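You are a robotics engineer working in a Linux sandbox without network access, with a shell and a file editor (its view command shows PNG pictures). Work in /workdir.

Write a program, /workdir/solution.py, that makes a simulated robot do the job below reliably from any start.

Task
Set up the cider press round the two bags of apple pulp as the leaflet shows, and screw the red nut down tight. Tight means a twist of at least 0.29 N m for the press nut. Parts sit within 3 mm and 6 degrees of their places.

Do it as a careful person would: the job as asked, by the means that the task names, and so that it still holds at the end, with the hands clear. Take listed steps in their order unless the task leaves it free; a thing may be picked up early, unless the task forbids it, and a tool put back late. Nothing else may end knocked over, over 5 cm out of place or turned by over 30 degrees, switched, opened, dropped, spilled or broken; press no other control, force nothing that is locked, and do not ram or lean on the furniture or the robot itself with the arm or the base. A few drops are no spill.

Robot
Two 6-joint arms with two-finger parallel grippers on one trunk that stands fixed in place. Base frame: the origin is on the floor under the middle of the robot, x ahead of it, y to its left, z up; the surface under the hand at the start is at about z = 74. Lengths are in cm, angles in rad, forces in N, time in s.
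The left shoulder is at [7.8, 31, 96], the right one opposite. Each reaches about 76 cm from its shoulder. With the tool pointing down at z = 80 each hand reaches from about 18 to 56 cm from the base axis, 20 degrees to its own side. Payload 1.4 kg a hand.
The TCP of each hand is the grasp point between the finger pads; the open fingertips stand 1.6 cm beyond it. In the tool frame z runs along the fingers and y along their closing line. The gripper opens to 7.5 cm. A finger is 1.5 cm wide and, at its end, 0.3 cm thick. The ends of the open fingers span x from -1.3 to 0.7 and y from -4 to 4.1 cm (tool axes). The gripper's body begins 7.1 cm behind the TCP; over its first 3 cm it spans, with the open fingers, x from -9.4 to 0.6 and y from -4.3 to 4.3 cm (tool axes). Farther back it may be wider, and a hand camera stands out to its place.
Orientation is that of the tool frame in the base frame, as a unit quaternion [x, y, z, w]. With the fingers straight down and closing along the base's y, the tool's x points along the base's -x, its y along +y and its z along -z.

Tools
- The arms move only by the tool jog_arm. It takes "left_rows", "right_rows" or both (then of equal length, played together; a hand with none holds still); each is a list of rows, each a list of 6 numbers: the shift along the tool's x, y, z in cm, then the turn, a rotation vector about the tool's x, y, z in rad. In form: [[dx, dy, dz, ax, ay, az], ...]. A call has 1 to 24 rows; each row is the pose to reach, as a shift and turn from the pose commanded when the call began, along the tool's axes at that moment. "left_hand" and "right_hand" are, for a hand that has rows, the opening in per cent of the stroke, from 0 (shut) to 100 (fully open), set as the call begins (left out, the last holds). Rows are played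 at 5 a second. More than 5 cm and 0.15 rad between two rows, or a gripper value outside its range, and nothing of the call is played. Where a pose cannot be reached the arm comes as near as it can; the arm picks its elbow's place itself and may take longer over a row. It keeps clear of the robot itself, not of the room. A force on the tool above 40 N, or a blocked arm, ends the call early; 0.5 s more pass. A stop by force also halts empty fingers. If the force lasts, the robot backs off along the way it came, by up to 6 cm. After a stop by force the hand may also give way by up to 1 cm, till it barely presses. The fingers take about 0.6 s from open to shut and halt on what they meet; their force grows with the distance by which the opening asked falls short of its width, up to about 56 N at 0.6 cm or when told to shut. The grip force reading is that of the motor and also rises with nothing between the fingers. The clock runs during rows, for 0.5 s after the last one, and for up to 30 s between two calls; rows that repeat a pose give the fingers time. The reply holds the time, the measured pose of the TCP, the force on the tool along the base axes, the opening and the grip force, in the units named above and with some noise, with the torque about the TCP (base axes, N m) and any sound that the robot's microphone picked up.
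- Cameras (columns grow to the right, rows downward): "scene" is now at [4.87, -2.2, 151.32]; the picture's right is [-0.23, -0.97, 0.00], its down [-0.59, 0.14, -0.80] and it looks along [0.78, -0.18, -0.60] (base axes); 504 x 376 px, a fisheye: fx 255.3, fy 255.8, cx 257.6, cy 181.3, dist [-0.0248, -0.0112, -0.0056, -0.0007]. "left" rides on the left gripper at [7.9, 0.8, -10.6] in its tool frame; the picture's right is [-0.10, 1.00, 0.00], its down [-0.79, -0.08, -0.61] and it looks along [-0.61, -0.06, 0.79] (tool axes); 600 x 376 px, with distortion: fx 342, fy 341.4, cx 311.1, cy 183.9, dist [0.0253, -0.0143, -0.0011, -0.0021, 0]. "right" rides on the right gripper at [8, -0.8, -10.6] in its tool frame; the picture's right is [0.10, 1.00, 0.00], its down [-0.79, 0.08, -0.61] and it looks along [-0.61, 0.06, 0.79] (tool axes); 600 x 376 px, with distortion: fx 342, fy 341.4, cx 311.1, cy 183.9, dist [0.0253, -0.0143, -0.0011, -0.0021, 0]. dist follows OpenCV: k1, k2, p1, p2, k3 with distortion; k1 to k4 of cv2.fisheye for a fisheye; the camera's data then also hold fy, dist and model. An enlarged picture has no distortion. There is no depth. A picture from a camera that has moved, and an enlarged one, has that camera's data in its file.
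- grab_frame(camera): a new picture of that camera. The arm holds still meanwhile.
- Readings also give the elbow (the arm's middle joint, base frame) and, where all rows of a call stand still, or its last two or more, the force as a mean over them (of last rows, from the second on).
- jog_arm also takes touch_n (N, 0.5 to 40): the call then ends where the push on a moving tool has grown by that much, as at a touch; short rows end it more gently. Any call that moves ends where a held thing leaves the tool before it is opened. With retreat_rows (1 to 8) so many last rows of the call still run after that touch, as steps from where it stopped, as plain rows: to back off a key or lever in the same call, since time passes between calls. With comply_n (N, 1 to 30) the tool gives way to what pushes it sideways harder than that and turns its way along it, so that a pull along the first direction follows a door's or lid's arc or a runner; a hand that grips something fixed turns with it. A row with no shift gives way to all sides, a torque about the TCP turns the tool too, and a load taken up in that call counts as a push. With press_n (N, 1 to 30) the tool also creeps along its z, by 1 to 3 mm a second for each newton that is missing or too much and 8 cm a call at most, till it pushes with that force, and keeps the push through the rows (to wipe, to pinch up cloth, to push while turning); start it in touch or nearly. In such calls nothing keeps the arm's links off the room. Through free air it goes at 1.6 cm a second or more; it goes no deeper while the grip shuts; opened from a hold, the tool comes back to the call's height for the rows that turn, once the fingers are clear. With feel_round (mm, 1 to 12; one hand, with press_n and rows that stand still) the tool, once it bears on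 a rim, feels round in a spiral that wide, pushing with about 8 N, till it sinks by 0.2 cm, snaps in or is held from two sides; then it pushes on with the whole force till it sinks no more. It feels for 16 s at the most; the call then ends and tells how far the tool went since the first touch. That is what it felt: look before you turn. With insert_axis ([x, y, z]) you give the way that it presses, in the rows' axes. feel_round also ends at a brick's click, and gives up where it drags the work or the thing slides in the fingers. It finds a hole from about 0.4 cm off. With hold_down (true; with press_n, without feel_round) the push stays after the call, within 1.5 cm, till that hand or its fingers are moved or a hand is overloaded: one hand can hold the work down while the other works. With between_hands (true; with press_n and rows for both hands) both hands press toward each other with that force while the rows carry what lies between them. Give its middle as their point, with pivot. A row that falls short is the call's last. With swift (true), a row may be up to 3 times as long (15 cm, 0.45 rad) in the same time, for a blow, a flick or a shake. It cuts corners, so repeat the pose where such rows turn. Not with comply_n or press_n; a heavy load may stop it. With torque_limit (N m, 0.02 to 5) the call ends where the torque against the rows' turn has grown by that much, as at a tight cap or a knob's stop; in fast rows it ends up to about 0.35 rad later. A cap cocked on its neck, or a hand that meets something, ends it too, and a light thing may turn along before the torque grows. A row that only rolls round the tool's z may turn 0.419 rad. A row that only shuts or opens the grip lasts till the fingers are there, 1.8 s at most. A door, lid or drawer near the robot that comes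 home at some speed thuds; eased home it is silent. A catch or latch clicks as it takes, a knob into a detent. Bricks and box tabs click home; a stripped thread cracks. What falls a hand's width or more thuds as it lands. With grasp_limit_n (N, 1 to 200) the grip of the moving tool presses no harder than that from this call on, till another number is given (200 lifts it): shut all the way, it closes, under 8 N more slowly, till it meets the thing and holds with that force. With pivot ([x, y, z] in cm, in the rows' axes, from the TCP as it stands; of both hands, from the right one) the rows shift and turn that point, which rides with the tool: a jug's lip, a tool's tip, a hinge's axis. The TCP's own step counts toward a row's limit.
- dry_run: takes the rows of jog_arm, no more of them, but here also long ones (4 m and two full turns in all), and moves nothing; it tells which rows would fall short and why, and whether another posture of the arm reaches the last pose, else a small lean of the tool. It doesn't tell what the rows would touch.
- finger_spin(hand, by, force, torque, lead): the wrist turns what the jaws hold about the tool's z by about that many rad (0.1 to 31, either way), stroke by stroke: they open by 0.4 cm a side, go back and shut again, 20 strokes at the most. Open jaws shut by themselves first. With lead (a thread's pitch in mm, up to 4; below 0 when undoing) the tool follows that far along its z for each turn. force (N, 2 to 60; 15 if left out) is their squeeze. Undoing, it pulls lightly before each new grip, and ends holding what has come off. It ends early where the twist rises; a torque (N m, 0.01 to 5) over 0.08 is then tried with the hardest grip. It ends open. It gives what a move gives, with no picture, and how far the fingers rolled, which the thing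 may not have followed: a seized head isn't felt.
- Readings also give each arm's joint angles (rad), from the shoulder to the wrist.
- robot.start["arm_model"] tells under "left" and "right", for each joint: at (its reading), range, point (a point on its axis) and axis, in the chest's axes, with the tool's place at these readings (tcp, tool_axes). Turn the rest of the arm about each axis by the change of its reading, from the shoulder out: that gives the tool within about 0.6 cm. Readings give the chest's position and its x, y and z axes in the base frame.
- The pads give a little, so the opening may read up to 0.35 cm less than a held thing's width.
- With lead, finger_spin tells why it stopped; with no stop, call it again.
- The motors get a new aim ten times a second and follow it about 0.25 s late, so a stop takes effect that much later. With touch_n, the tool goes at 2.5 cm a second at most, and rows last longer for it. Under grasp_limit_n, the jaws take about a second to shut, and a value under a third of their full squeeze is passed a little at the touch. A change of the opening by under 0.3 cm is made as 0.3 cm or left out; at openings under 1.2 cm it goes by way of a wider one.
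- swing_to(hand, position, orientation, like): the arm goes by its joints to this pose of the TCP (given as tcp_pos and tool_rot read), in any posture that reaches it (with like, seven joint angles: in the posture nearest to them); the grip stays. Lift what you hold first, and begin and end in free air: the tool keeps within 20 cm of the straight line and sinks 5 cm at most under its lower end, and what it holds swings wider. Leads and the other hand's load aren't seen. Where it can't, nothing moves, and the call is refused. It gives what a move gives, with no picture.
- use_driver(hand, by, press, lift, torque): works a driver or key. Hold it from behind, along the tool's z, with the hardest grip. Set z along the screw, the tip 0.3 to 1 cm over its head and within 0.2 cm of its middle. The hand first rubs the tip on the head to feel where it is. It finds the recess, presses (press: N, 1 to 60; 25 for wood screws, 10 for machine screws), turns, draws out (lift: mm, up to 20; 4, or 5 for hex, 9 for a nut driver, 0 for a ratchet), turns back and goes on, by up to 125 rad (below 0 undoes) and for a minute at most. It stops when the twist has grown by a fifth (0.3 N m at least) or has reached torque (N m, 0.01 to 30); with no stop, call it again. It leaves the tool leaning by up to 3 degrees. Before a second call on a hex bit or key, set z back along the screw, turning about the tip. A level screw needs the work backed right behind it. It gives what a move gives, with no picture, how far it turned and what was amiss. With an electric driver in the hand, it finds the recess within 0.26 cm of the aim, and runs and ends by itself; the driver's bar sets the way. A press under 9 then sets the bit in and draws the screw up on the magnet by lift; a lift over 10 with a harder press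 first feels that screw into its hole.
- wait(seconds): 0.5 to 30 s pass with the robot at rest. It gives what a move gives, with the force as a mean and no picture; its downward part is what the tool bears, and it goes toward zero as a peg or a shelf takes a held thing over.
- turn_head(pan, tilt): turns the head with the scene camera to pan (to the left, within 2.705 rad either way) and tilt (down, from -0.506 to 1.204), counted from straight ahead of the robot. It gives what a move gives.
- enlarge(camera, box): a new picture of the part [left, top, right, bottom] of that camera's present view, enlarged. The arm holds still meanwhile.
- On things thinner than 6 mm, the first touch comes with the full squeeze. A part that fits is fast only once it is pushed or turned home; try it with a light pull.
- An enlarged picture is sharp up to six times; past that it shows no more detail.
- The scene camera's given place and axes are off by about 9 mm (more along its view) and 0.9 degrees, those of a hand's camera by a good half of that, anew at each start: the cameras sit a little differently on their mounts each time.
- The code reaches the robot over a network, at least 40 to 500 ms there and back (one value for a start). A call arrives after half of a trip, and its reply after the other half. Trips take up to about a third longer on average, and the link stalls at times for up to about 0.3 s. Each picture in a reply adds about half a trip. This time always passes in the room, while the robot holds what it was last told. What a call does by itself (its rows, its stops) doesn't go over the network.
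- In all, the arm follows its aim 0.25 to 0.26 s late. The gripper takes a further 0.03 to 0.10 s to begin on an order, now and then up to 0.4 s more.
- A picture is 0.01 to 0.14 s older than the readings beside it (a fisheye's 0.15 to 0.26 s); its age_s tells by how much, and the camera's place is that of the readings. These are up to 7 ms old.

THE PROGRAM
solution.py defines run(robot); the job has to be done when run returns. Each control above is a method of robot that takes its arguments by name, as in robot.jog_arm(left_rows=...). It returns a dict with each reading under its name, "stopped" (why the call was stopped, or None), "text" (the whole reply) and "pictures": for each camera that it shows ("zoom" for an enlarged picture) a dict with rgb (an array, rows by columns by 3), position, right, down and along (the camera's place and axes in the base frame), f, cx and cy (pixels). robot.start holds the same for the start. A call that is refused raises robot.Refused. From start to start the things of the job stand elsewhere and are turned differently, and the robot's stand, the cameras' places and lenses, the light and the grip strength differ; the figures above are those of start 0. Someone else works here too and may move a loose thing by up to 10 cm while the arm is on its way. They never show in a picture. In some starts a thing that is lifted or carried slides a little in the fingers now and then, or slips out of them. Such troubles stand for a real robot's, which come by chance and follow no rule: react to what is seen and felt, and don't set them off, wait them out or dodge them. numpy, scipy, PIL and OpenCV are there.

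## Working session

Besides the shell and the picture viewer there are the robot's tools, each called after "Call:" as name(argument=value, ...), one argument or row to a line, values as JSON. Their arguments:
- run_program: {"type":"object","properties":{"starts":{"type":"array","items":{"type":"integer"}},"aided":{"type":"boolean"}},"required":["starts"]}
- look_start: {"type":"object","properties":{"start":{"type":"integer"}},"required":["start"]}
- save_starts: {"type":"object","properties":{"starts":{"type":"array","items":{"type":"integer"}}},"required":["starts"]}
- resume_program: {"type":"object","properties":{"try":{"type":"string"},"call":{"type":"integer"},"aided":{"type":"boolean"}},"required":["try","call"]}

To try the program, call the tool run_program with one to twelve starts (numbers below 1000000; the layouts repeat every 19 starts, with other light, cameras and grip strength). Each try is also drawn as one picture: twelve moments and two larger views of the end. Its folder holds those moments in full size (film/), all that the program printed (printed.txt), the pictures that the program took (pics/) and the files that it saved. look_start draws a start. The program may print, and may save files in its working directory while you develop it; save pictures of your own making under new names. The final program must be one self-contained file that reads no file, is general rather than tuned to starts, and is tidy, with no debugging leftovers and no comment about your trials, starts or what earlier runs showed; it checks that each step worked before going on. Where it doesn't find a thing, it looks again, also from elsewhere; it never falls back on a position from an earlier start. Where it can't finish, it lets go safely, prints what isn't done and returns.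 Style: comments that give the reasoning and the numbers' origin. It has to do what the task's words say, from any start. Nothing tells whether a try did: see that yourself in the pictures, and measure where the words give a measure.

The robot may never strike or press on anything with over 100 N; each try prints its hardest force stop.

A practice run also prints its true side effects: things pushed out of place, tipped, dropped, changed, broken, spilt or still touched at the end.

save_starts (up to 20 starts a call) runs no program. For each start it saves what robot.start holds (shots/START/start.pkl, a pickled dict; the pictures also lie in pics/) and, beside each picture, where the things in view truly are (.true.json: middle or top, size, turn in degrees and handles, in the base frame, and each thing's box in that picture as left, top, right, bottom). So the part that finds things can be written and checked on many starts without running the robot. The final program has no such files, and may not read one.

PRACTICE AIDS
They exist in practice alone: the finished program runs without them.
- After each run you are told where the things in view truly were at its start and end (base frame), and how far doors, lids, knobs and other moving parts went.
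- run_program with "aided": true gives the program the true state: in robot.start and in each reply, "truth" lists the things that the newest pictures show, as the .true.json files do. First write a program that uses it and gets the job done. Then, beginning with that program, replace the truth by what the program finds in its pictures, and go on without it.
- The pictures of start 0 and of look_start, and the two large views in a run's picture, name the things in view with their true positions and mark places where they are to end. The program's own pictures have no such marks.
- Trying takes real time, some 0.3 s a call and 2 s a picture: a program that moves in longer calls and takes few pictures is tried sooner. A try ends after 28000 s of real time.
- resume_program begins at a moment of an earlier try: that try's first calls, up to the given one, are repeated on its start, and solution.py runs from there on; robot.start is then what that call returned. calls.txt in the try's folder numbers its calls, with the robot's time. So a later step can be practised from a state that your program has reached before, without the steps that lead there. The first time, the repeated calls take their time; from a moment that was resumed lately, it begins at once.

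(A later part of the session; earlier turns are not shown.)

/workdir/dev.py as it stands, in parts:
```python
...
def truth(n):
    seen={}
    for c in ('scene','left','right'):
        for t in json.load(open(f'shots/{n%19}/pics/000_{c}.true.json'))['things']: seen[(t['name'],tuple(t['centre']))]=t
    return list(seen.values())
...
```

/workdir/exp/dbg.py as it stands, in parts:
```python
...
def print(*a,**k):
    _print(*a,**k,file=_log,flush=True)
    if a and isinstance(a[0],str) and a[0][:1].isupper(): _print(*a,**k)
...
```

```bash
cd /workdir; export OMP_NUM_THREADS=1 OPENBLAS_NUM_THREADS=1; grep -n -B7 -A6 "Trouble" runs/041_start119/log.txt | cut -c1-330; grep -c Trouble runs/041*/log.txt
```

```text
39-plan bag left 5.3 5.3 False [37.    2.53 77.26] -> [48.71 -9.75 80.59] True
40-  L19 c125 t305 l 0.96 0.83 hand [-0.04 -0.01  0.19  0.1  -0.11 -0.03] bag [ 0.09 -0.01  0.02 -0.03  0.04 -0.34] [0.1  0.09 0.09]
41-  L20 c127 t308 l 0.98 0.80 hand [-0.12  0.02 -0.03 -0.05 -0.07  0.1 ] bag [ 0.04 -0.01  0.01 -0.01  0.    0.02] [0.08 0.07 0.08]
42-   gripped 4.15 of 3.95 lean 24 [-0.04  0.    0.16  0.    0.12  0.  ]
43-  L21 c143 t358 l 0.71 0.80 hand [-0.14 -0.05 -0.08  0.3  -0.52  0.15] bag [ 0.01 -0.34  0.2   0.79 -3.06 -3.51] [0.06 0.05 0.08]
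44-  L22 c147 t362 l 0.69 0.79 hand [ 0.01  0.02 -0.06  0.1  -0.06  0.13] bag [ 0.07 -0.05  0.11  0.22 -1.7  -0.51] [0.05 0.04 0.06]
45-  !! call 149 jog_arm ['left hand out of reach, approached as far as the arm can: row 1 (row 1: joint 6 at its end (1 is at the shoulder); short by 0.3 cm and 0.017 rad)']
46:Trouble: the left arm fell short
47-== recover 149
48-  L23 c161 survey 20 things 4s pan [45.29 -9.39] 83.8 weak []
49-plan bag left 12.0 0.2 False [19.72 45.6  96.71] -> [36.85  2.67 77.25] False
50-  L24 c170 t412 l 0.68 0.80 hand [-0.14 -0.   -0.   -0.05 -0.15  0.14] bag [ 0.   -0.03 -0.04  0.19  0.25 -0.22] [0.07 0.05 0.1 ]
51-  L25 c174 t415 l 0.73 0.78 hand [ 0.03 -0.02  0.04 -0.02 -0.08  0.04] bag [ 0.01  0.   -0.05  0.05  0.07 -0.52] [0.07 0.05 0.11]
52-     0.60 0.81 lag 0.21 [0.   0.08] [-0.3  0.8 -0.9] 
--
82-  placed bag 0.08 cm 0.2 deg
83-== state 245 fill bag real 1202 cpu 387
84-plan bag left 11.2 3.2 False [61.06 27.74 77.66] -> [62.85  0.67 77.25] False
85-  L33 c261 t566 l 0.91 0.80 hand [-0.03  0.   -0.06  0.01 -0.1  -0.06] bag [0.03 0.16 0.04 0.07 0.06 1.01] [0.17 0.09 0.08]
86-  L34 c263 t569 l 0.72 0.85 hand [-0.03 -0.    0.    0.   -0.02 -0.03] bag [-0.06  0.01  0.02  0.03 -0.04  0.01] [0.16 0.08 0.06]
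87-   gripped 4.79 of 4.85 lean 48 [-0.04  0.   -0.04  0.    0.08  0.  ]
88-  L35 c281 t598 l 0.89 0.18 hand [-0.04 -0.13 -0.1   0.   -0.01 -0.02] bag [-0.22  0.02 -0.06 -0.24  3.41 -1.19] [0.06 0.03 0.04]
89:Trouble: the things round the hand aren't where they were seen
90-== recover 281
91-  L36 c293 survey 20 things 135s pan [45.29 -9.38] 83.8 weak []
92-  L37 c297 t651 r 0.00 0.90 hand [-0.05 -0.12 -0.02  0.15  0.14 -0.08]
93-   choose stave 4 [64.46  8.58 76.49] tilt 95 -> [63.91  8.52 77.15] tilt 96
94-  L38 c297 t651 r 0.92 0.92 hand [ 0.   -0.02  0.    0.01  0.01 -0.01] stave [ 0.   -0.    0.   -0.04 -0.22 -0.95] [0.14 0.17 0.14]
95-plan bag left 18.1 8.1 False [ 21.28  47.34 100.36] -> [35.85  2.67 77.25] False
runs/041_start119/log.txt:2
runs/041_start122/log.txt:4
runs/041_start123/log.txt:9
runs/041_start126/log.txt:0
runs/041_start127/log.txt:5
runs/041_start128/log.txt:0
runs/041_start130/log.txt:1
runs/041_start131/log.txt:0
```

```bash
cd /workdir; python3 - <<'E'
import json
last=None
for l in open('runs/041_start119/truth.txt'):
    c,t=json.loads(l)
    if 245<c<300:
        s=[(x['name'][-5:],x['centre'],x['yaw'],x['tilt']) for x in t if ('stave' in x['name'] or 'bag' in x['name']) and x['centre'][0]>55]
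        if s!=last: print(c,s)
        last=s
E
sed -n 94,125p runs/041_start119/log.txt | cut -c1-200; grep -n "Trouble" runs/041_start123/log.txt runs/041_start130/log.txt | cut -c1-200;  sed -n 262,284p runs/041_start119/calls.txt | tr '\n' ';'
```

```text
246 [('stave', [67.6, 15.1, 78.9], 73.0, 0), ('stave', [64.5, 11.0, 78.9], -90.0, 0), ('p bag', [61.8, 27.6, 77.6], -53.0, 0)]
268 [('stave', [67.6, 15.1, 78.9], 73.0, 0), ('stave', [64.5, 11.0, 78.9], -90.0, 0), ('p bag', [61.9, 27.7, 77.7], -53.0, 0)]
269 [('stave', [67.6, 15.1, 78.9], 73.0, 0), ('stave', [64.5, 11.0, 78.9], -90.0, 0), ('p bag', [60.6, 27.6, 78.0], -53.0, 4)]
270 [('stave', [67.6, 15.1, 78.9], 73.0, 0), ('stave', [64.5, 11.0, 78.9], -90.0, 0), ('p bag', [59.9, 27.7, 77.9], -53.0, 6)]
271 [('stave', [67.6, 15.1, 78.9], 73.0, 0), ('stave', [64.5, 11.0, 78.9], -90.0, 0), ('p bag', [59.9, 27.8, 86.5], -53.0, 7)]
272 [('stave', [67.6, 15.1, 78.9], 73.0, 0), ('stave', [64.5, 8.3, 77.2], -90.0, 84), ('p bag', [62.4, 1.0, 89.2], -15.0, 5)]
273 [('stave', [67.6, 15.1, 78.9], 73.0, 0), ('stave', [64.5, 8.3, 77.2], -90.0, 84), ('p bag', [62.4, 1.1, 80.5], -15.0, 5)]
274 [('stave', [67.6, 15.1, 78.9], 73.0, 0), ('stave', [64.5, 8.3, 77.2], -90.0, 84), ('p bag', [63.1, 0.6, 81.2], -15.0, 2)]
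275 [('stave', [67.6, 15.1, 78.9], 73.0, 0), ('stave', [64.5, 8.3, 77.2], -90.0, 84), ('p bag', [63.3, 0.5, 81.5], -15.0, 1)]
276 [('stave', [67.6, 15.1, 78.9], 73.0, 0), ('stave', [64.5, 8.3, 77.2], -90.0, 84), ('p bag', [63.4, 0.4, 81.5], -15.0, 1)]
279 [('stave', [67.6, 15.1, 78.9], 73.0, 0), ('stave', [64.5, 8.3, 77.2], -90.0, 84), ('p bag', [63.5, 0.4, 79.8], -15.0, 0)]
282 [('stave', [67.6, 15.1, 78.9], 73.0, 0), ('stave', [64.5, 8.3, 77.2], -90.0, 84), ('p bag', [63.3, 0.5, 81.5], -15.0, 0)]
283 [('stave', [67.6, 15.1, 78.9], 73.0, 0), ('stave', [64.5, 8.3, 77.2], -90.0, 84), ('p bag', [62.3, 0.9, 87.6], -15.0, 5)]
284 [('stave', [67.6, 15.1, 78.9], 73.0, 0), ('stave', [64.5, 8.3, 77.2], -90.0, 84)]
  L38 c297 t651 r 0.92 0.92 hand [ 0.   -0.02  0.    0.01  0.01 -0.01] stave [ 0.   -0.    0.   -0.04 -0.22 -0.95] [0.14 0.17 0.14]
plan bag left 18.1 8.1 False [ 21.28  47.34 100.36] -> [35.85  2.67 77.25] False
  L39 c306 t683 l 0.76 0.77 hand [ 0.13 -0.07 -0.02  0.16 -0.16  0.07] bag [-0.03  0.   -0.    0.23 -0.09 -0.17] [0.05 0.03 0.04]
  L40 c310 t687 l 0.84 0.89 hand [ 0.01 -0.   -0.04  0.06 -0.1  -0.  ] bag [-0.01  0.01  0.02  0.15  0.12  0.06] [0.05 0.03 0.04]
     0.67 0.90 lag 0.23 [-0.    0.01] [-0.8  0.6 -3.5] 
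     0.42 0.88 lag 0.46 [-0.09  0.1 ] [-0.4 -1.1 -2.2] 
     0.17 0.80 lag 0.63 [-0.09  0.16] [-0.2  0.1 -2.1] 
     -0.08 0.58 lag 0.67 [-0.04  0.23] [-1.5  3.3 -0.7] 
     -0.33 0.35 lag 0.68 [-0.11  0.07] [ 0.9 -3.9 -1.1] 
     -0.58 0.30 lag 0.88 [-0.06  0.11] [ 0.2 -0.8 -1.4] 
     -0.83 0.29 lag 1.12 [-0.08  0.08] [ 0.4 -0.9  1.8] 
     -1.08 0.27 lag 1.35 [-0.06  0.1 ] [-0.8 -0.3  1.8] 
   lower -> 0.27 (end -0.70 entry -inf) [-0.06  0.1  -0.27 -0.11  0.47  0.06] [-0.8 -0.3  1.8]
  L41 c330 t710 l 0.87 0.86 hand [ 0.01 -0.08  0.03 -0.1  -0.11 -0.3 ] bag [ 0.2   0.23  0.22 -0.2  -0.9  -0.06] [0.17 0.06 0.07]
   rests [ 0.2   0.23  0.22 -0.2  -0.9  -0.06]
  placed bag 0.32 cm 0.9 deg
plan bag right 6.7 6.7 False [35.82  2.97 77.47] -> [41.92 -9.   80.66] True
  L42 c336 t733 r 0.95 0.85 hand [ 0.04 -0.14  0.01  0.1   0.08 -0.17] bag [ 0.2  -0.05  0.    0.1  -0.07  0.44] [0.2  0.07 0.06]
  L43 c338 t736 r 0.91 0.77 hand [ 0.01  0.13  0.01 -0.22  0.04 -0.12] bag [-0.   -0.05 -0.02 -0.01 -0.1  -0.25] [0.15 0.06 0.05]
   gripped 3.98 of 3.95 lean 49 [0.04 0.   0.04 0.   0.06 0.  ]
  L44 c350 t755 r 0.80 0.72 hand [ 0.04  0.06 -0.   -0.32  0.2   0.1 ] bag [ 0.16 -0.06  0.07 -0.55 -1.4  -1.32] [0.06 0.04 0.06]
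  L45 c354 t760 r 0.85 0.76 hand [-0.01 -0.01  0.01  0.03  0.06  0.  ] bag [ 0.03  0.   -0.07 -0.19  0.28 -0.03] [0.04 0.03 0.04]
     1.96 2.07 lag 0.10 [-0.04  0.03] [-1.8  1.  -2.1] 
     1.71 1.97 lag 0.26 [-0.14 -0.03] [ 1.1 -0.3 -2.1] 
     1.46 1.75 lag 0.29 [-0.13 -0.02] [-0.6  0.1 -1.4] 
     1.21 1.50 lag 0.28 [-0.11 -0.02] [-0.5 -0.5 -2.3] 
     0.96 1.21 lag 0.24 [-0.02 -0.07] [-0.3 -0.9 -2.8] 
     0.71 1.01 lag 0.29 [-0.04  0.08] [ 1.2 -0.5 -1.6] 
     0.46 0.77 lag 0.31 [ 0.01 -0.13] [ 4.2 -1.2 -4. ] 
     0.21 0.46 lag 0.24 [-0.02  0.05] [-0.1  0.5 -2.4] 
   lower -> 0.46 (end 0.47 entry -inf) [-0.02  0.05 -0.46 -0.3   0.15 -0.06] [-0.1  0.5 -2.4]
  L46 c369 t774 r 0.92 0.83 hand [ 0.04 -0.01  0.01  0.02  0.02 -0.01] bag [ 0.01 -0.01 -0.01  0.03  0.25 -0.22] [0.04 0.03 0.05]
runs/041_start123/log.txt:402:Trouble: the half board isn't in the fingers as it was
runs/041_start123/log.txt:430:Trouble: the left arm was stopped: stopped in row 8 (left hand): the held thing left the tool; the commanded pose is now the measured one
runs/041_start123/log.txt:449:Trouble: the things round the hand aren't where they were seen
runs/041_start123/log.txt:512:Trouble: the half board doesn't go down into its place
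runs/041_start123/log.txt:561:Trouble: the half board doesn't go down into its place
runs/041_start123/log.txt:584:Trouble: the half board isn't where it was put
runs/041_start123/log.txt:594:Trouble: the half board isn't where it was seen
runs/041_start123/log.txt:608:Trouble: a half board is missing
runs/041_start123/log.txt:619:Trouble: a half board is missing
runs/041_start130/log.txt:33:Trouble: the bag isn't where it was seen
262 569.3 s jog_arm;263 569.4 s grab_frame;264 571.6 s jog_arm;265 572.8 s jog_arm;266 574.1 s jog_arm;267 575.1 s jog_arm;268 576.6 s jog_arm;269 579.0 s jog_arm;270 582.3 s jog_arm;271 584.5 s jog_arm;272 587.9 s jog_arm;273 590.1 s jog_arm;274 592.5 s jog_arm;275 593.7 s jog_arm;276 594.5 s jog_arm;277 595.3 s jog_arm;278 596.1 s jog_arm;279 597.9 s jog_arm;280 598.0 s grab_frame;281 598.1 s enlarge;282 601.1 s jog_arm;283 603.1 s jog_arm;284 607.1 s jog_arm;
```

View /workdir/runs/041_start119/L036.jpg

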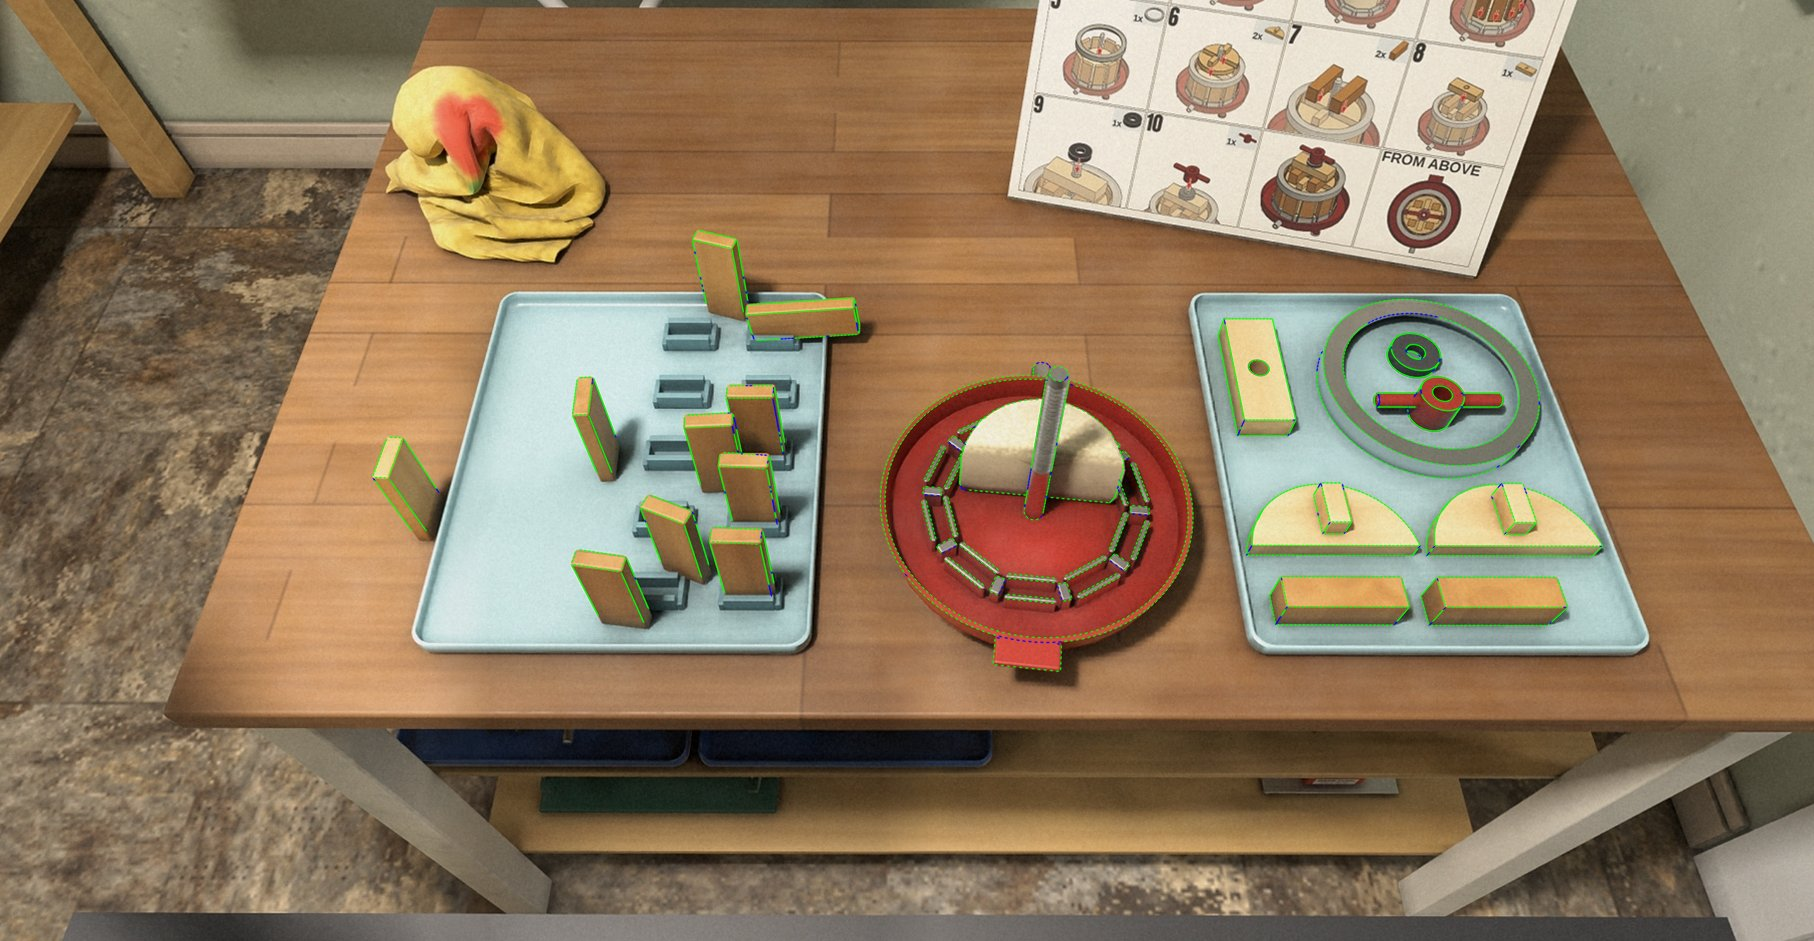

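```bash
cd /workdir; sed -n 392,625p runs/041_start123/log.txt | grep -v "^     " | cut -c1-210; cat runs/041_start123/printed.txt | tail -5
```

```text
  L105 c911 t1462 r 0.86 0.86 hand [ 0.11 -0.14  0.1   0.2   0.04 -0.09] half board [ 0.01  0.21  0.09  0.25  0.36 -0.25] [0.02 0.02 0.04]
   rests [ 0.01  0.21  0.09  0.25  0.36 -0.25]
  placed half board 0.21 cm 0.5 deg
plan half board left 7.7 7.7 False [49.73 -3.03 84.68] -> [49.52 -3.04 84.59] True
  L106 c919 t1484 l 0.90 0.83 hand [-0.07 -0.   -0.06 -0.01 -0.09 -0.09] half board [-0.02  0.06  0.01  0.18 -0.07  1.28] [0.04 0.09 0.03]
  L107 c921 t1487 l 0.93 0.80 hand [ 0.04 -0.12 -0.12  0.05 -0.17  0.11] half board [-0.04 -0.04 -0.    0.17 -0.1   0.28] [0.04 0.12 0.03]
   gripped 1.50 of 1.62 lean 61 [-0.11  0.   -0.03  0.    0.1   0.  ]
  L108 c931 t1498 l 0.00 0.00 hand [-0.05  0.1   0.11  0.05 -0.03  0.05] half board [-0.  0. -0. -0.  0.  0.] [0.04 0.16 0.15]
   choose half board 25 [49.61 -3.   84.68] tilt 0 -> [50.21 -2.22 85.11] tilt 33
  L109 c931 t1498 l 0.56 0.56 hand [-0.04  0.09  0.11  0.08 -0.02  0.07] half board [ 0.1  -0.03  0.   -0.16 -0.18  0.05] [0.09 0.13 0.14]
Trouble: the half board isn't in the fingers as it was
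== recover 931
  L110 c942 survey 20 things 3s pan [46.02 -3.26] -86.3 weak [('half board', array([21., 47., 97.]), 0.5)]
plan half board left 7.1 7.1 False [21.02 47.42 97.18] -> [49.55 -3.03 84.59] True
  L111 c948 t1529 l 0.93 0.76 hand [-0.02 -0.06 -0.03  0.15 -0.08  0.  ] half board [-0.    0.08  0.09  0.31  0.14  0.95] [0.02 0.04 0.01]
  L112 c952 t1533 l 0.66 0.75 hand [ 0.    0.12  0.   -0.06 -0.1  -0.01] half board [ 0.    0.   -0.01 -0.05  0.02  0.04] [0.02 0.04 0.01]
   lower -> 0.45 (end 0.50 entry -inf) [-0.07  0.14 -0.45  0.32  0.19 -0.29] [-2.3  3.5  0.5]
  L113 c970 t1551 l 0.00 0.00 hand [ 0.05 -0.02 -0.03  0.02 -0.02 -0.01] half board [0. 0. 0. 0. 0. 0.] [0.04 0.08 0.07]
   choose half board 25 [49.53 -3.   84.99] tilt 0 -> [49.95 -2.46 85.28] tilt 30
  L114 c970 t1551 l 0.63 0.63 hand [ 0.05 -0.02 -0.03  0.02 -0.03 -0.01] half board [-0.03  0.01 -0.    0.09  0.43 -0.5 ] [0.09 0.14 0.14]
  L115 c987 t1583 l 0.61 0.45 hand [-0.25  0.08 -0.01  0.11 -0.29 -0.06] half board [-0.04 -0.01  0.02 -0.88 -1.11  0.11] [0.1  0.17 0.04]
   rests [-0.04 -0.01  0.02 -0.87 -1.11  0.11]
  placed half board 0.04 cm 1.4 deg
== state 987 fill half board real 2369 cpu 348
  !! call 988 jog_arm ['stopped in row 8 (left hand): the held thing left the tool; the commanded pose is now the measured one']
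Trouble: the left arm was stopped: stopped in row 8 (left hand): the held thing left the tool; the commanded pose is now the measured one
== recover 988
  L116 c1000 survey 20 things 4s pan [43.66 -4.24] 6.8 weak []
plan half board right 1.8 1.8 False [ 40.01 -26.11  75.15] -> [44.08 -7.75 84.59] True
  L117 c1003 t1610 r 0.85 0.82 hand [-0.12 -0.04 -0.01 -0.1  -0.03  0.14] half board [ 0.04 -0.01  0.03  0.05  0.06 -0.02] [0.05 0.06 0.09]
  L118 c1006 t1614 r 0.96 0.83 hand [ 0.   -0.01 -0.01 -0.01  0.    0.03] half board [-0.    0.01 -0.03 -0.05  0.08  0.12] [0.05 0.05 0.06]
   gripped 1.54 of 1.62 lean 12 [-0.07  0.   -0.03  0.    0.6   0.  ]
  L119 c1017 t1634 r 0.96 0.58 hand [ 0.03 -0.02 -0.1   0.17  0.07  0.09] half board [ 0.    0.01  0.04  0.31 -0.16  0.16] [0.01 0.01 0.04]
  L120 c1021 t1639 r 0.93 0.55 hand [-0.1   0.07 -0.05 -0.01 -0.02  0.03] half board [ 0.   -0.01  0.02  0.02 -0.07 -0.07] [0.01 0.01 0.03]
   lower -> 1.61 (end 0.50 entry -inf) [-0.   -0.14 -1.61 -0.03  0.22  0.15] [ 1.5 -0.6  4.8]
  L121 c1036 t1656 r 0.91 0.53 hand [ 0.04 -0.05  0.01 -0.01  0.01 -0.01] half board [-0.    0.   -0.02 -0.07  0.09  0.03] [0.01 0.01 0.03]
Trouble: the things round the hand aren't where they were seen
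== recover 1036
  L122 c1046 survey 20 things 3s pan [43.66 -4.24] -101.1 weak []
plan half board right 3.4 0.1 False [ 21.35 -47.39  97.48] -> [ 42.91 -28.83  75.15] False
  L123 c1050 t1680 r 0.92 0.91 hand [-0.1   0.01  0.04  0.06 -0.   -0.03] half board [ 0.    0.02 -0.04  0.14  0.07  0.01] [0.01 0.01 0.04]
  L124 c1055 t1685 r 0.92 0.93 hand [ 0.04  0.04 -0.05  0.01  0.16  0.13] half board [-0.02 -0.01  0.04 -0.13 -0.15 -0.05] [0.02 0.01 0.04]
   lower -> -0.08 (end -0.70 entry -inf) [ 0.06 -0.    0.08  0.13  0.04  0.41] [-1.6 -0.2  1.6]
  L125 c1070 t1702 r 0.94 0.93 hand [ 0.17 -0.06  0.05  0.16  0.16 -0.15] half board [ 0.13 -0.09 -0.04  0.19 -0.29 -0.44] [0.04 0.02 0.06]
   rests [ 0.13 -0.09 -0.04  0.19 -0.29 -0.44]
  placed half board 0.16 cm 0.6 deg
plan half board right 2.6 2.6 False [ 42.81 -28.7   75.11] -> [40.16 -3.57 84.59] True
  L126 c1074 t1714 r 0.89 0.88 hand [ 0.09 -0.05 -0.05  0.06 -0.2   0.13] half board [ 0.   -0.12  0.02 -0.08  0.13  0.37] [0.06 0.07 0.05]
  L127 c1077 t1718 r 0.84 0.90 hand [ 0.04 -0.01 -0.01  0.07  0.03  0.07] half board [-0.01  0.01  0.01 -0.09  0.03 -0.03] [0.05 0.07 0.05]
   gripped 1.50 of 1.62 lean 24 [0.02 0.   0.08 0.   0.29 0.  ]
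  L128 c1089 t1739 r 0.88 0.63 hand [ 0.12  0.12 -0.13 -0.05 -0.06 -0.06] half board [ 0.01  0.1   0.01 -0.49 -0.29  0.08] [0.01 0.03 0.04]
  L129 c1093 t1744 r 0.88 0.65 hand [ 0.1   0.07 -0.02 -0.02 -0.04 -0.04] half board [ 0.    0.01  0.01 -0.03 -0.07  0.08] [0.01 0.03 0.03]
   lower -> 1.64 (end 0.50 entry -inf) [-0.1  -0.08 -1.64 -0.06  0.36 -0.02] [-1.2  0.6  5.4]
  L130 c1109 t1762 r 0.86 0.65 hand [-0.01 -0.03  0.02  0.11 -0.03 -0.01] half board [ 0.   -0.   -0.    0.01 -0.01  0.07] [0.01 0.03 0.03]
   lower -> 1.58 (end 0.50 entry -inf) [-0.19 -0.1  -1.58 -0.26  0.5   0.15] [0.4 0.7 4.6]
  L131 c1123 t1778 r 0.87 0.66 hand [ 0.02  0.05 -0.07 -0.07 -0.04  0.04] half board [-0.   -0.    0.   -0.08  0.04  0.01] [0.01 0.03 0.03]
   lower -> 1.69 (end 0.50 entry -inf) [-0.08 -0.02 -1.69  0.02  0.34  0.25] [-0.7  0.4  4.8]
  L132 c1140 t1797 r 0.85 0.63 hand [-0.03 -0.07 -0.05 -0.07  0.03  0.04] half board [-0.   -0.01 -0.01 -0.06  0.03  0.01] [0.01 0.03 0.03]
   lower -> 1.62 (end 0.50 entry -inf) [-0.13 -0.21 -1.62 -0.49  0.77  0.04] [1.7 2.1 5.1]
Trouble: the half board doesn't go down into its place
== recover 1155
  L133 c1166 survey 20 things 3s pan [43.66 -4.24] -100.7 weak []
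plan half board right 4.6 4.6 False [ 20.21 -46.58  97.06] -> [40.18 -3.58 84.59] True
  L134 c1172 t1840 r 0.87 0.81 hand [-0.14  0.23  0.08  0.45 -0.06 -0.03] half board [ 0.   -0.   -0.    0.    0.05  0.05] [0.01 0.03 0.04]
  L135 c1176 t1846 r 0.84 0.71 hand [ 0.07  0.12 -0.03  0.07 -0.03  0.03] half board [-0.    0.01  0.01 -0.01 -0.01 -0.01] [0.01 0.03 0.04]
   lower -> 1.54 (end 0.50 entry -inf) [-0.24 -0.11 -1.54 -0.49  0.79  0.24] [0.4 0.4 5.6]
  L136 c1195 t1867 r 0.83 0.71 hand [ 0.01  0.09 -0.01  0.06 -0.01  0.06] half board [-0.   -0.   -0.    0.01 -0.03  0.01] [0.01 0.03 0.04]
   lower -> 1.52 (end 0.50 entry -inf) [-0.14 -0.13 -1.52 -0.64  0.93  0.13] [-0.4 -0.5  4.8]
  L137 c1211 t1886 r 0.83 0.79 hand [ 0.03  0.01  0.    0.23 -0.1  -0.06] half board [-0.    0.01  0.01  0.03  0.01 -0.04] [0.01 0.03 0.03]
   lower -> 1.52 (end 0.50 entry -inf) [-0.18 -0.23 -1.52 -0.55  0.82  0.24] [-1.5  0.8  7. ]
  L138 c1229 t1906 r 0.83 0.79 hand [ 0.04 -0.01  0.    0.04 -0.04  0.07] half board [-0.    0.01  0.01  0.02 -0.01 -0.07] [0.01 0.03 0.03]
   lower -> 1.48 (end 0.50 entry -inf) [-0.39 -0.3  -1.48 -0.93  1.33  0.24] [0.4 0.2 6.7]
Trouble: the half board doesn't go down into its place
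== recover 1243
  L139 c1254 survey 20 things 3s pan [43.66 -4.24] -100.8 weak []
plan half board right 8.7 8.7 False [ 20.17 -46.53  96.97] -> [40.19 -3.57 84.59] True
  L140 c1260 t1948 r 0.85 0.85 hand [ 0.    0.12 -0.04  0.21 -0.11  0.04] half board [-0.    0.    0.01 -0.07  0.08 -0.04] [0.01 0.03 0.03]
  L141 c1263 t1952 r 0.85 0.82 hand [ 0.09  0.06 -0.01  0.1  -0.06 -0.04] half board [ 0.    0.    0.   -0.02  0.    0.05] [0.01 0.03 0.03]
   lower -> 0.42 (end 0.50 entry -inf) [-0.01 -0.09 -0.42 -0.74  0.96  0.09] [0.4 0.8 2.8]
  L142 c1282 t1971 r 0.71 0.76 hand [ 0.07 -0.07 -0.04 -0.13  0.06 -0.01] half board [-0.01 -0.   -0.    0.1   0.07 -0.01] [0.01 0.04 0.04]
  L143 c1292 t1982 r 0.89 0.72 hand [-0.06 -0.13  0.05  0.02  0.05  0.01] half board [-0.01  0.12 -0.04 -0.55 -0.04  3.51] [0.02 0.06 0.07]
   rests [-0.01  0.12 -0.04 -0.55 -0.04  3.49]
  placed half board 0.12 cm 3.6 deg
Trouble: the half board isn't where it was put
== recover 1297
  L144 c1305 survey 20 things 414s pan [43.66 -4.24] -100.7 weak [('half board', array([48., -3., 84.]), np.float64(0.53))]
  L145 c1308 t2030 r 0.00 0.67 hand [-0.06 -0.14 -0.03  0.18 -0.14 -0.07]
   choose half board 1 [47.5  -3.39 84.49] tilt 0 -> [47.42 -3.37 84.62] tilt 0
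  L146 c1308 t2030 r 0.85 0.80 hand [ 0.   -0.02 -0.    0.01 -0.03 -0.04] half board [0.01 0.   0.03 0.29 0.05 0.19] [0.08 0.14 0.15]
  review half board [array([  0.51, -47.89, -73.98]), array([-0.  ,  0.17, -0.04])]
plan half board right 8.0 8.0 False [47.42 -3.38 84.65] -> [47.11 -4.9  84.59] True
  L147 c1316 t2049 r 0.85 0.80 hand [-0.05 -0.09 -0.01 -0.02 -0.24 -0.18] half board [ 0.   -0.01  0.04 -0.11  0.1   0.9 ] [0.06 0.15 0.05]
  L148 c1318 t2051 r 0.00 0.84 hand [ 0.02  0.18 -0.04  0.   -0.1   0.04] half board [0. 0. 0. 0. 0. 0.] [0.1  0.17 0.05]
Trouble: the half board isn't where it was seen
== recover 1318
  L149 c1329 survey 19 things 428s pan [43.66 -4.24] -100.7 weak []
  L150 c1332 t2098 l 0.00 0.83 hand [-0.06 -0.1  -0.02  0.05 -0.08 -0.33]
  L151 c1336 t2116 r 0.00 0.89 hand [-0.1  -0.05 -0.01 -0.08 -0.06  0.22]
  L152 c1340 t2135 l 0.00 0.00 hand [0. 0. 0. 0. 0. 0.]
  L153 c1344 t2143 r 0.00 0.94 hand [-0.04  0.03  0.02 -0.    0.    0.03]
  L154 c1348 t2158 l 0.00 0.70 hand [-0.02  0.12 -0.02 -0.2  -0.04 -0.08]
  L155 c1352 t2178 r 0.00 0.69 hand [-0.06 -0.12 -0.02 -0.02 -0.12 -0.07]
  L156 c1356 t2194 l 0.00 0.77 hand [-0.04  0.01  0.01  0.11 -0.07  0.01]
  L157 c1360 t2216 r 0.00 0.77 hand [-0.01 -0.12 -0.01  0.05 -0.01 -0.01]
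  L158 c1363 t2252 r 0.00 0.97 hand [ 0.03  0.09  0.02 -0.07  0.06 -0.02]
   choose half board 3 [ 24.53 -51.2   80.69] tilt 89 -> [ 26.59 -49.35  80.91] tilt 74
  L159 c1363 t2252 r 0.17 0.97 hand [-0.01  0.04  0.02 -0.    0.03 -0.01] half board [-0.01  0.07 -0.   -0.71  0.36  0.94] [0.22 0.12 0.19]
Trouble: a half board is missing
== recover 1363
  L160 c1371 survey 19 things 532s pan [43.66 -4.24] -100.7 weak []
  L161 c1374 t2318 l 0.00 0.85 hand [-0.01 -0.06 -0.01  0.04 -0.02 -0.07]
  L162 c1378 t2342 r 0.00 0.89 hand [-0.06 -0.03 -0.01 -0.13 -0.05  0.16]
  L163 c1382 t2362 l 0.00 0.00 hand [0. 0. 0. 0. 0. 0.]
  L164 c1386 t2370 r 0.00 0.94 hand [-0.01  0.02  0.02 -0.02  0.05  0.01]
  L165 c1390 t2386 l 0.00 0.73 hand [ 0.01  0.02  0.02 -0.07  0.02 -0.04]
  L166 c1394 t2404 r 0.00 0.70 hand [-0.04 -0.11 -0.03 -0.01 -0.12 -0.06]
  L167 c1398 t2424 l 0.00 0.77 hand [-0.01 -0.01 -0.    0.06  0.01  0.01]
  L168 c1402 t2447 r 0.00 0.77 hand [ 0.   -0.12 -0.02  0.04  0.01  0.01]
Trouble: a half board is missing
== recover 1402
Trouble: the half board doesn't go down into its place
Trouble: the half board isn't where it was put
Trouble: the half board isn't where it was seen
Trouble: a half board is missing
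Trouble: a half board is missing
```

```bash
cd /workdir/runs/041_start123; python3 -c "
import cv2,numpy as np
ims=[cv2.resize(cv2.imread('L%03d.jpg'%k),None,fx=.62,fy=.62) for k in (104,107,108,113,114,115)]
h=max(i.shape[0] for i in ims); w=max(i.shape[1] for i in ims)
ims=[np.pad(i,((0,h-i.shape[0]),(0,w-i.shape[1]),(0,0))) for i in ims]
cv2.imwrite('/tmp/m.png',np.vstack([np.hstack(ims[k:k+2]) for k in (0,2,4)]))"; sed -n 372,392p log.txt | cut -c1-200; python3 - <<'E'
import json
last=None
for l in open('truth.txt'):
    c,t=json.loads(l)
    if 900<c<1000:
        s=[(x['name'][-5:],x['centre'],x['yaw'],x['tilt']) for x in t if ('board' in x['name'] and x['centre'][1]>-20) or 'pan' in x['name']]
        if s!=last and (c>965 or c%4==0): print(c,s)
        last=s
E
```

```text
plan half board right 8.1 8.1 False [ 40.48 -39.54  75.15] -> [49.53 -3.02 84.59] True
  L100 c866 t1404 r 0.96 0.91 hand [-0.08  0.09  0.08  0.05  0.06  0.03] half board [-0.05 -0.04  0.03  0.   -0.1   0.06] [0.08 0.08 0.12]
  L101 c868 t1406 r 0.87 0.91 hand [-0.02  0.05  0.01  0.04  0.03  0.02] half board [ 0.01  0.02 -0.03  0.   -0.1   0.03] [0.06 0.06 0.09]
   gripped 3.33 of 3.42 lean 24 [0.02 0.   0.03 0.   0.32 0.  ]
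  L102 c881 t1427 r 0.83 0.90 hand [-0.02 -0.03 -0.05  0.09  0.02 -0.09] half board [ 0.01  0.01  0.01 -0.04  0.3  -0.04] [0.02 0.02 0.04]
  L103 c884 t1431 r 0.90 0.89 hand [-0.08  0.07 -0.02  0.03 -0.02 -0.  ] half board [ 0.   -0.02  0.01 -0.06  0.06  0.02] [0.01 0.02 0.04]
     3.05 3.29 lag 0.24 [-0.04 -0.  ] [ 1.6 -0.2 -0.5] 
     2.80 3.14 lag 0.34 [-0.04 -0.03] [ 2.   0.9 -0.6] 
     2.55 2.92 lag 0.37 [-0.09  0.08] [5.8 2.1 1.3] 
     2.30 2.59 lag 0.29 [ 0.04 -0.01] [ 0.2  0.3 -1.1] 
     2.05 2.57 lag 0.53 [-0.03 -0.06] [ 0.5 -0.1 -0.8] 
     1.80 2.23 lag 0.44 [ 0.03 -0.07] [ 2.1  1.  -0.2] 
     1.30 1.99 lag 0.70 [-0.06 -0.07] [-0.5 -0.1 -0.6] 
     0.80 1.53 lag 0.74 [-0.06 -0.03] [-0.1  0.7 -0.5] 
     0.30 1.03 lag 0.73 [-0.08 -0.07] [-0.1 -0.2  0.2] 
     0.05 0.71 lag 0.67 [ 0.01 -0.02] [1.3 0.9 0.2] 
     -0.20 0.53 lag 0.74 [-0.02  0.  ] [ 1.7 -0.5 -1. ] 
     -0.45 0.35 lag 0.80 [-0.01 -0.04] [-0.9 -0.8 -1.4] 
   lower -> 0.35 (end 0.50 entry -inf) [-0.01 -0.04 -0.35 -0.52  0.09  0.29] [-0.9 -0.8 -1.4]
  L104 c902 t1450 r 0.86 0.87 hand [ 0.06  0.02 -0.02  0.02 -0.   -0.08] half board [ 0.   -0.    0.    0.08  0.01 -0.03] [0.01 0.01 0.04]
  L105 c911 t1462 r 0.86 0.86 hand [ 0.11 -0.14  0.1   0.2   0.04 -0.09] half board [ 0.01  0.21  0.09  0.25  0.36 -0.25] [0.02 0.02 0.04]
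904 [('s pan', [46.6, -3.3, 83.8], -86.0, 0), ('board', [50.1, -3.0, 85.8], -86.0, 0)]
932 [('s pan', [46.6, -3.3, 83.8], -86.0, 0), ('board', [49.9, -2.7, 96.1], -86.0, 2)]
944 [('s pan', [46.6, -3.3, 83.8], -86.0, 0), ('board', [51.5, -2.6, 96.6], -86.0, 2)]
948 [('s pan', [46.6, -3.3, 83.8], -86.0, 0), ('board', [51.7, -3.1, 90.1], -86.0, 1)]
956 [('s pan', [46.6, -3.3, 83.8], -86.0, 0), ('board', [50.2, -3.1, 88.6], -86.0, 1)]
960 [('s pan', [46.6, -3.3, 83.8], -86.0, 0), ('board', [50.1, -3.1, 88.2], -86.0, 1)]
964 [('s pan', [46.6, -3.3, 83.8], -86.0, 0), ('board', [50.0, -3.0, 86.5], -86.0, 1)]
966 [('s pan', [46.6, -3.3, 83.8], -86.0, 0), ('board', [50.1, -3.2, 86.2], -86.0, 1)]
967 [('s pan', [46.6, -3.3, 83.8], -86.0, 0), ('board', [50.1, -3.2, 85.9], -86.0, 1)]
968 [('s pan', [46.6, -3.3, 83.8], -86.0, 0), ('board', [50.0, -3.0, 85.7], -86.0, 1)]
971 [('s pan', [46.6, -3.3, 83.8], -86.0, 0), ('board', [50.1, -3.0, 85.9], -80.0, 6)]
972 [('s pan', [46.8, -2.3, 84.4], -88.0, 7), ('board', [50.4, -1.2, 86.4], -69.0, 12)]
973 [('s pan', [47.1, -0.8, 85.2], -85.0, 13), ('board', [50.6, 1.3, 86.9], -56.0, 18)]
974 [('s pan', [46.6, -1.4, 85.1], -85.0, 10), ('board', [50.0, 0.4, 87.1], -59.0, 15)]
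975 [('s pan', [46.6, -1.6, 85.0], -86.0, 9), ('board', [50.0, 0.2, 87.0], -60.0, 15)]
976 [('s pan', [46.6, -1.7, 85.0], -86.0, 9), ('board', [50.0, 0.1, 87.0], -60.0, 14)]
977 [('s pan', [46.6, -1.7, 84.9], -85.0, 8), ('board', [50.1, 0.1, 86.9], -60.0, 14)]
978 [('s pan', [46.7, -1.7, 84.9], -85.0, 8), ('board', [50.1, 0.1, 86.9], -59.0, 14)]
983 [('s pan', [46.6, -3.0, 84.0], -86.0, 1), ('board', [50.1, -2.0, 85.6], -61.0, 1)]
984 [('s pan', [46.3, -3.3, 83.8], -87.0, 0), ('board', [49.8, -2.4, 85.5], -62.0, 0)]
985 [('s pan', [44.4, -4.2, 83.8], -99.0, 0), ('board', [47.9, -3.7, 85.5], -75.0, 0)]
988 [('s pan', [44.2, -4.3, 83.8], -100.0, 0), ('board', [47.6, -3.4, 85.5], -76.0, 0)]
```

View /tmp/m.png

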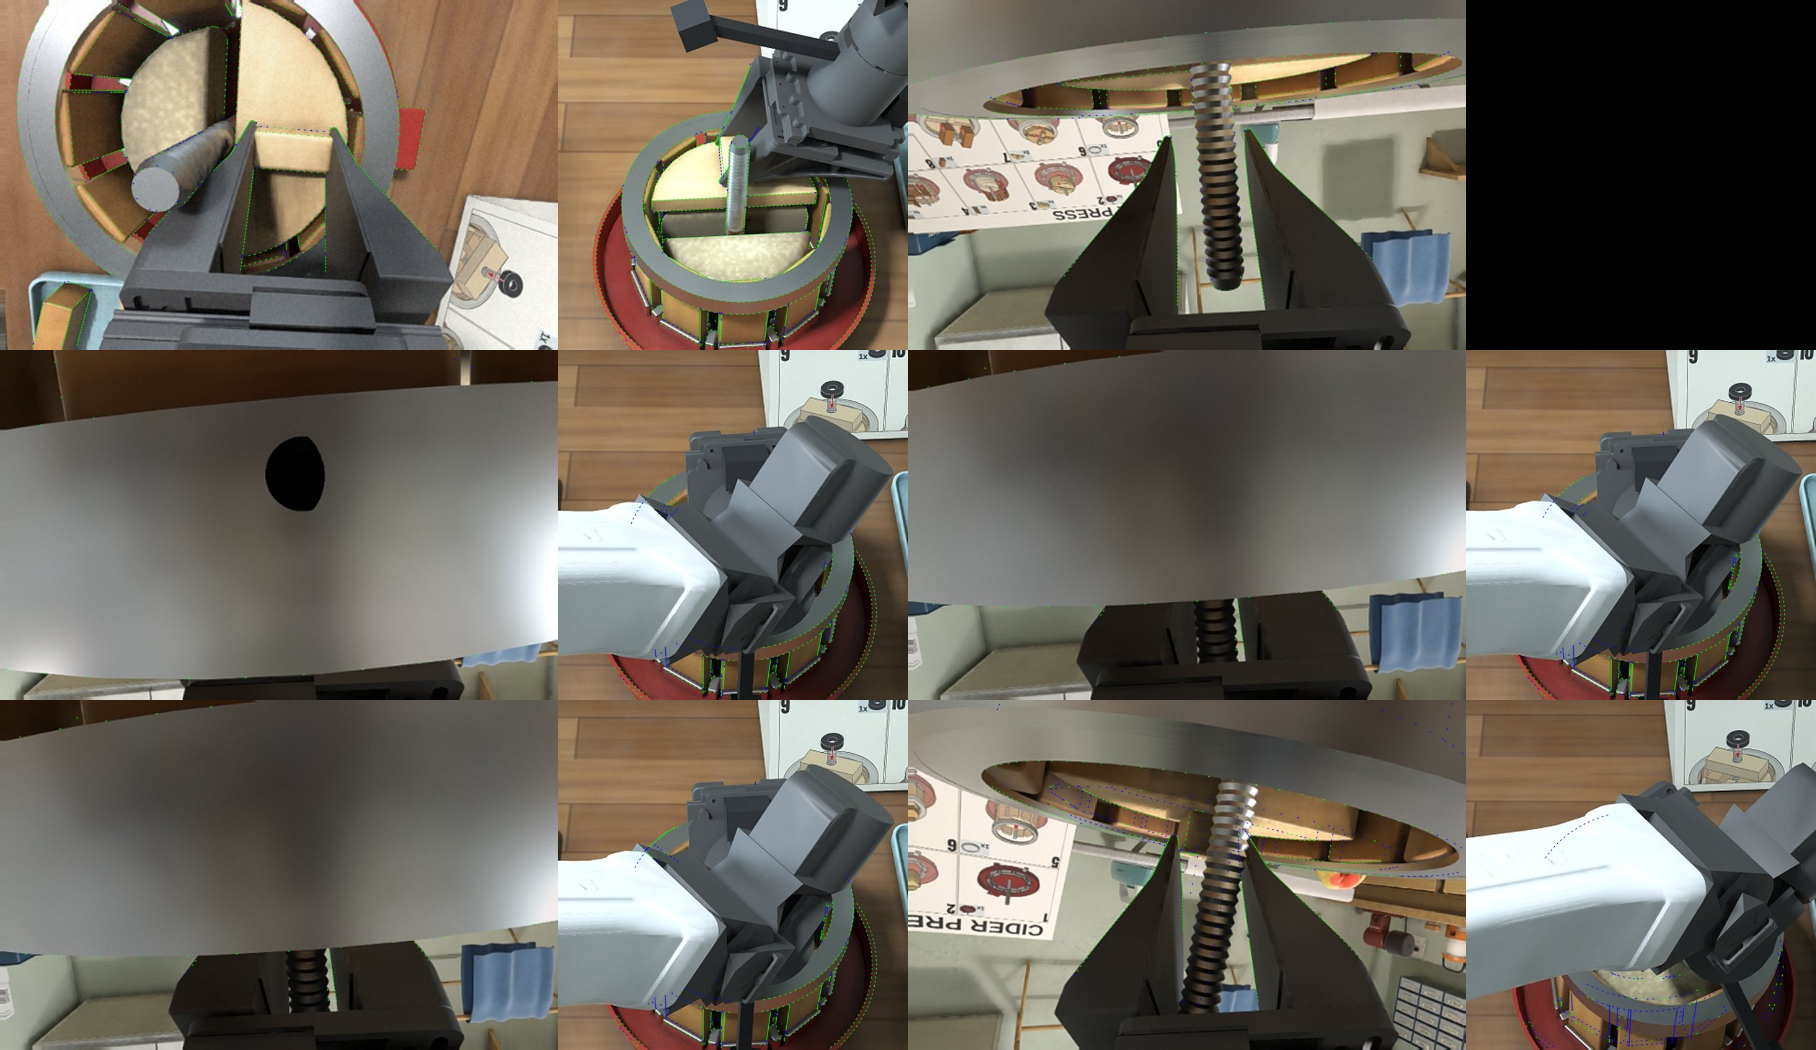

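```bash
cd /workdir; grep -n "^def \|^class \|^    def " src/d_survey.py; sed -n '/^def find_pan/,/^def table_edge/p' src/d_survey.py | head -80
```

```text
7:def fisheye_box(picture, low, high):
17:def stitch(tiles, low, high, f=1120.0):
39:def scan(view, kind, attitudes, area, level, most, play=0.22):
78:def crowded(outline, slack):
87:def plain(view, uv, normals, slack, colour, excused):
94:def quality(outline, claimed=None):
109:def distinctness(outline):
122:def claim(outline, claimed):
128:def overlap(a, b):
139:def settle(view, node, others, prior):
148:def best_turn(view, node, others, prior, turns):
161:def level_under(view, node, others):
171:def land(view, node, level, supports=()):
185:class Finder:
192:    def __init__(self, view, known, phantoms, area, fallen=False):
212:    def try_out(self, node):
224:    def missing(self, kind):
227:    def judge(self, outline):
234:    def prior(self, node):
239:    def rivals(best, trials):
249:    def accept(self, least, plausible=lambda node: True):
278:def face_pan(view, pan, others):
289:def find_pan(view, pan, others, level_camera):
330:def find_fence(view, pan, things):
352:def find_sill(view):
361:def table_edge(view, pan, farthest):
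369:class Ground:
374:    def __init__(self, view, bodies, area):
389:    def points(self, level):
392:    def spots(self, thing, rest, period):
def find_pan(view, pan, others, level_camera):
    """Moves the pan, with what is in it, to the largest red patch; tells whether its outline fits there."""
    red = view.colours["red"].reshape(view.size[::-1]).astype(np.uint8)
    count, labels, stats, _ = cv2.connectedComponentsWithStats(cv2.morphologyEx(red, cv2.MORPH_CLOSE, np.ones((15, 15))))
    if count < 2:
        return False
    uv = np.argwhere(labels == 1 + stats[1:, cv2.CC_STAT_AREA].argmax())[::7, ::-1]
    ground = view.on_level(uv.astype(float), TABLE + 4.5)[:, :2]
    middle = (ground.min(0) + ground.max(0)) / 2
    poses = scan(view, PAN, PAN.all_round([(np.eye(4), 36)]), middle + [[-7], [7]], TABLE, 1)
    if not poses:
        return False
    pan.T = poses[0]
    bodies = list(others) + [pan]
    # With the camera not yet levelled, the pan seems tilted, and nearer or farther than it is.
    sight = pan.T[:3, :3].T @ unit(pan.T[:3, 3] - view.camera.world[:3, 3])
    loose = np.c_[spread((0.3, 0.3, 0), (1, 1, 3)), 1.5 * np.r_[sight, 0, 0, 0]]
    prior = loose if level_camera else spread((0.3, 0.3, 0), (0, 0, 3))
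    fits = []
    for turn in rad([0, -12, 12]):
        pan.T = poses[0] @ flat(yaw=turn)
        for scale in (1, 0.3):
            search([Outline(view, pan, bodies)], pan, scale * prior)
        outline = Outline(view, pan, bodies)
        refine([outline], {pan: prior})
        fits.append((agreement([outline])[0], pan.T))
    pan.T = max(fits, key=lambda fit: fit[0])[1]
    face_pan(view, pan, others)
    outline = Outline(view, pan, bodies)
    refine([outline], {pan: prior})
    if agreement([outline])[0] < 0.55:
        return False
    if level_camera:
        eye = view.camera.T[:3, 3]
        upright = pose(rot(np.cross(pan.T[:3, 2], EZ)))
        C = shift(*eye) @ upright @ shift(*-eye)
        C = shift(z=TABLE - (C @ pan.T)[2, 3]) @ C
        view.camera.T, pan.T = C @ view.camera.T, C @ pan.T
    return True


def find_fence(view, pan, things):
    """The foot of what stands behind the work, the leaflet above all, as a row of posts.

    It is whatever isn't wood and hangs together with the picture's upper edge.
    """
    other = (~view.colours["wood"]).reshape(view.size[::-1]).astype(np.uint8)
    other = cv2.morphologyEx(other, cv2.MORPH_CLOSE, np.ones((5, 5)))
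    other[int(view.project(pan.T[None, :3, 3])[0, 1]):] = 0      # what is nearer than the pan doesn't count
    for thing in [pan] + things:    # the parts and the tray round them are no part of it
        for uv in view.project(apply(thing.world, thing.kind.points[::5])):
            cv2.circle(other, np.rint(uv).astype(int), 45, 0, -1)
    labels = cv2.connectedComponents(cv2.morphologyEx(other, cv2.MORPH_OPEN, np.ones((13, 13))))[1]
    uv = np.argwhere(np.isin(labels, labels[0]) & (labels > 0))[::3, ::-1]
    feet, fence = view.on_level(uv.astype(float), TABLE), Shape()
    ys = np.arange(-75, 30, 3.0)
    xs = [feet[np.abs(feet[:, 1] - y) < 1.5, 0].min(initial=95) for y in ys]
    for x, y in zip(grey_opening(xs, 4), ys):       # brown drawings on the leaflet would leave notches
        fence.box((x, y - 1.5, TABLE), (x + 40, y + 1.5, TABLE + 8), edges=None)
        fence.box((x + 1.5, y - 1.5, TABLE), (x + 40, y + 1.5, TABLE + 27), edges=None)    # it leans back
    return Node(np.eye(4), shape=fence.finish(200))


def find_sill(view):
    """The edge of the robot's own plate, which hides the nearest strip: the lowest line right across the panorama."""
    x = np.linspace(-0.6, 0.6, 120)
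    lines = np.array(list(itertools.product(np.arange(0.42, 0.28, -0.001), np.arange(-0.05, 0.05, 0.002))))
    uv = np.stack(np.broadcast_arrays(x, lines[:, :1] + lines[:, 1:] * x), -1) * view.f + view.centre
    across = (view.edge_distance(uv, np.array([0.0, 1.0])) < 1.6).mean(1) > 0.7
    return lines[across.argmax()] - [0.002, 0] if across.any() else Node.sill


def table_edge(view, pan, farthest):
```

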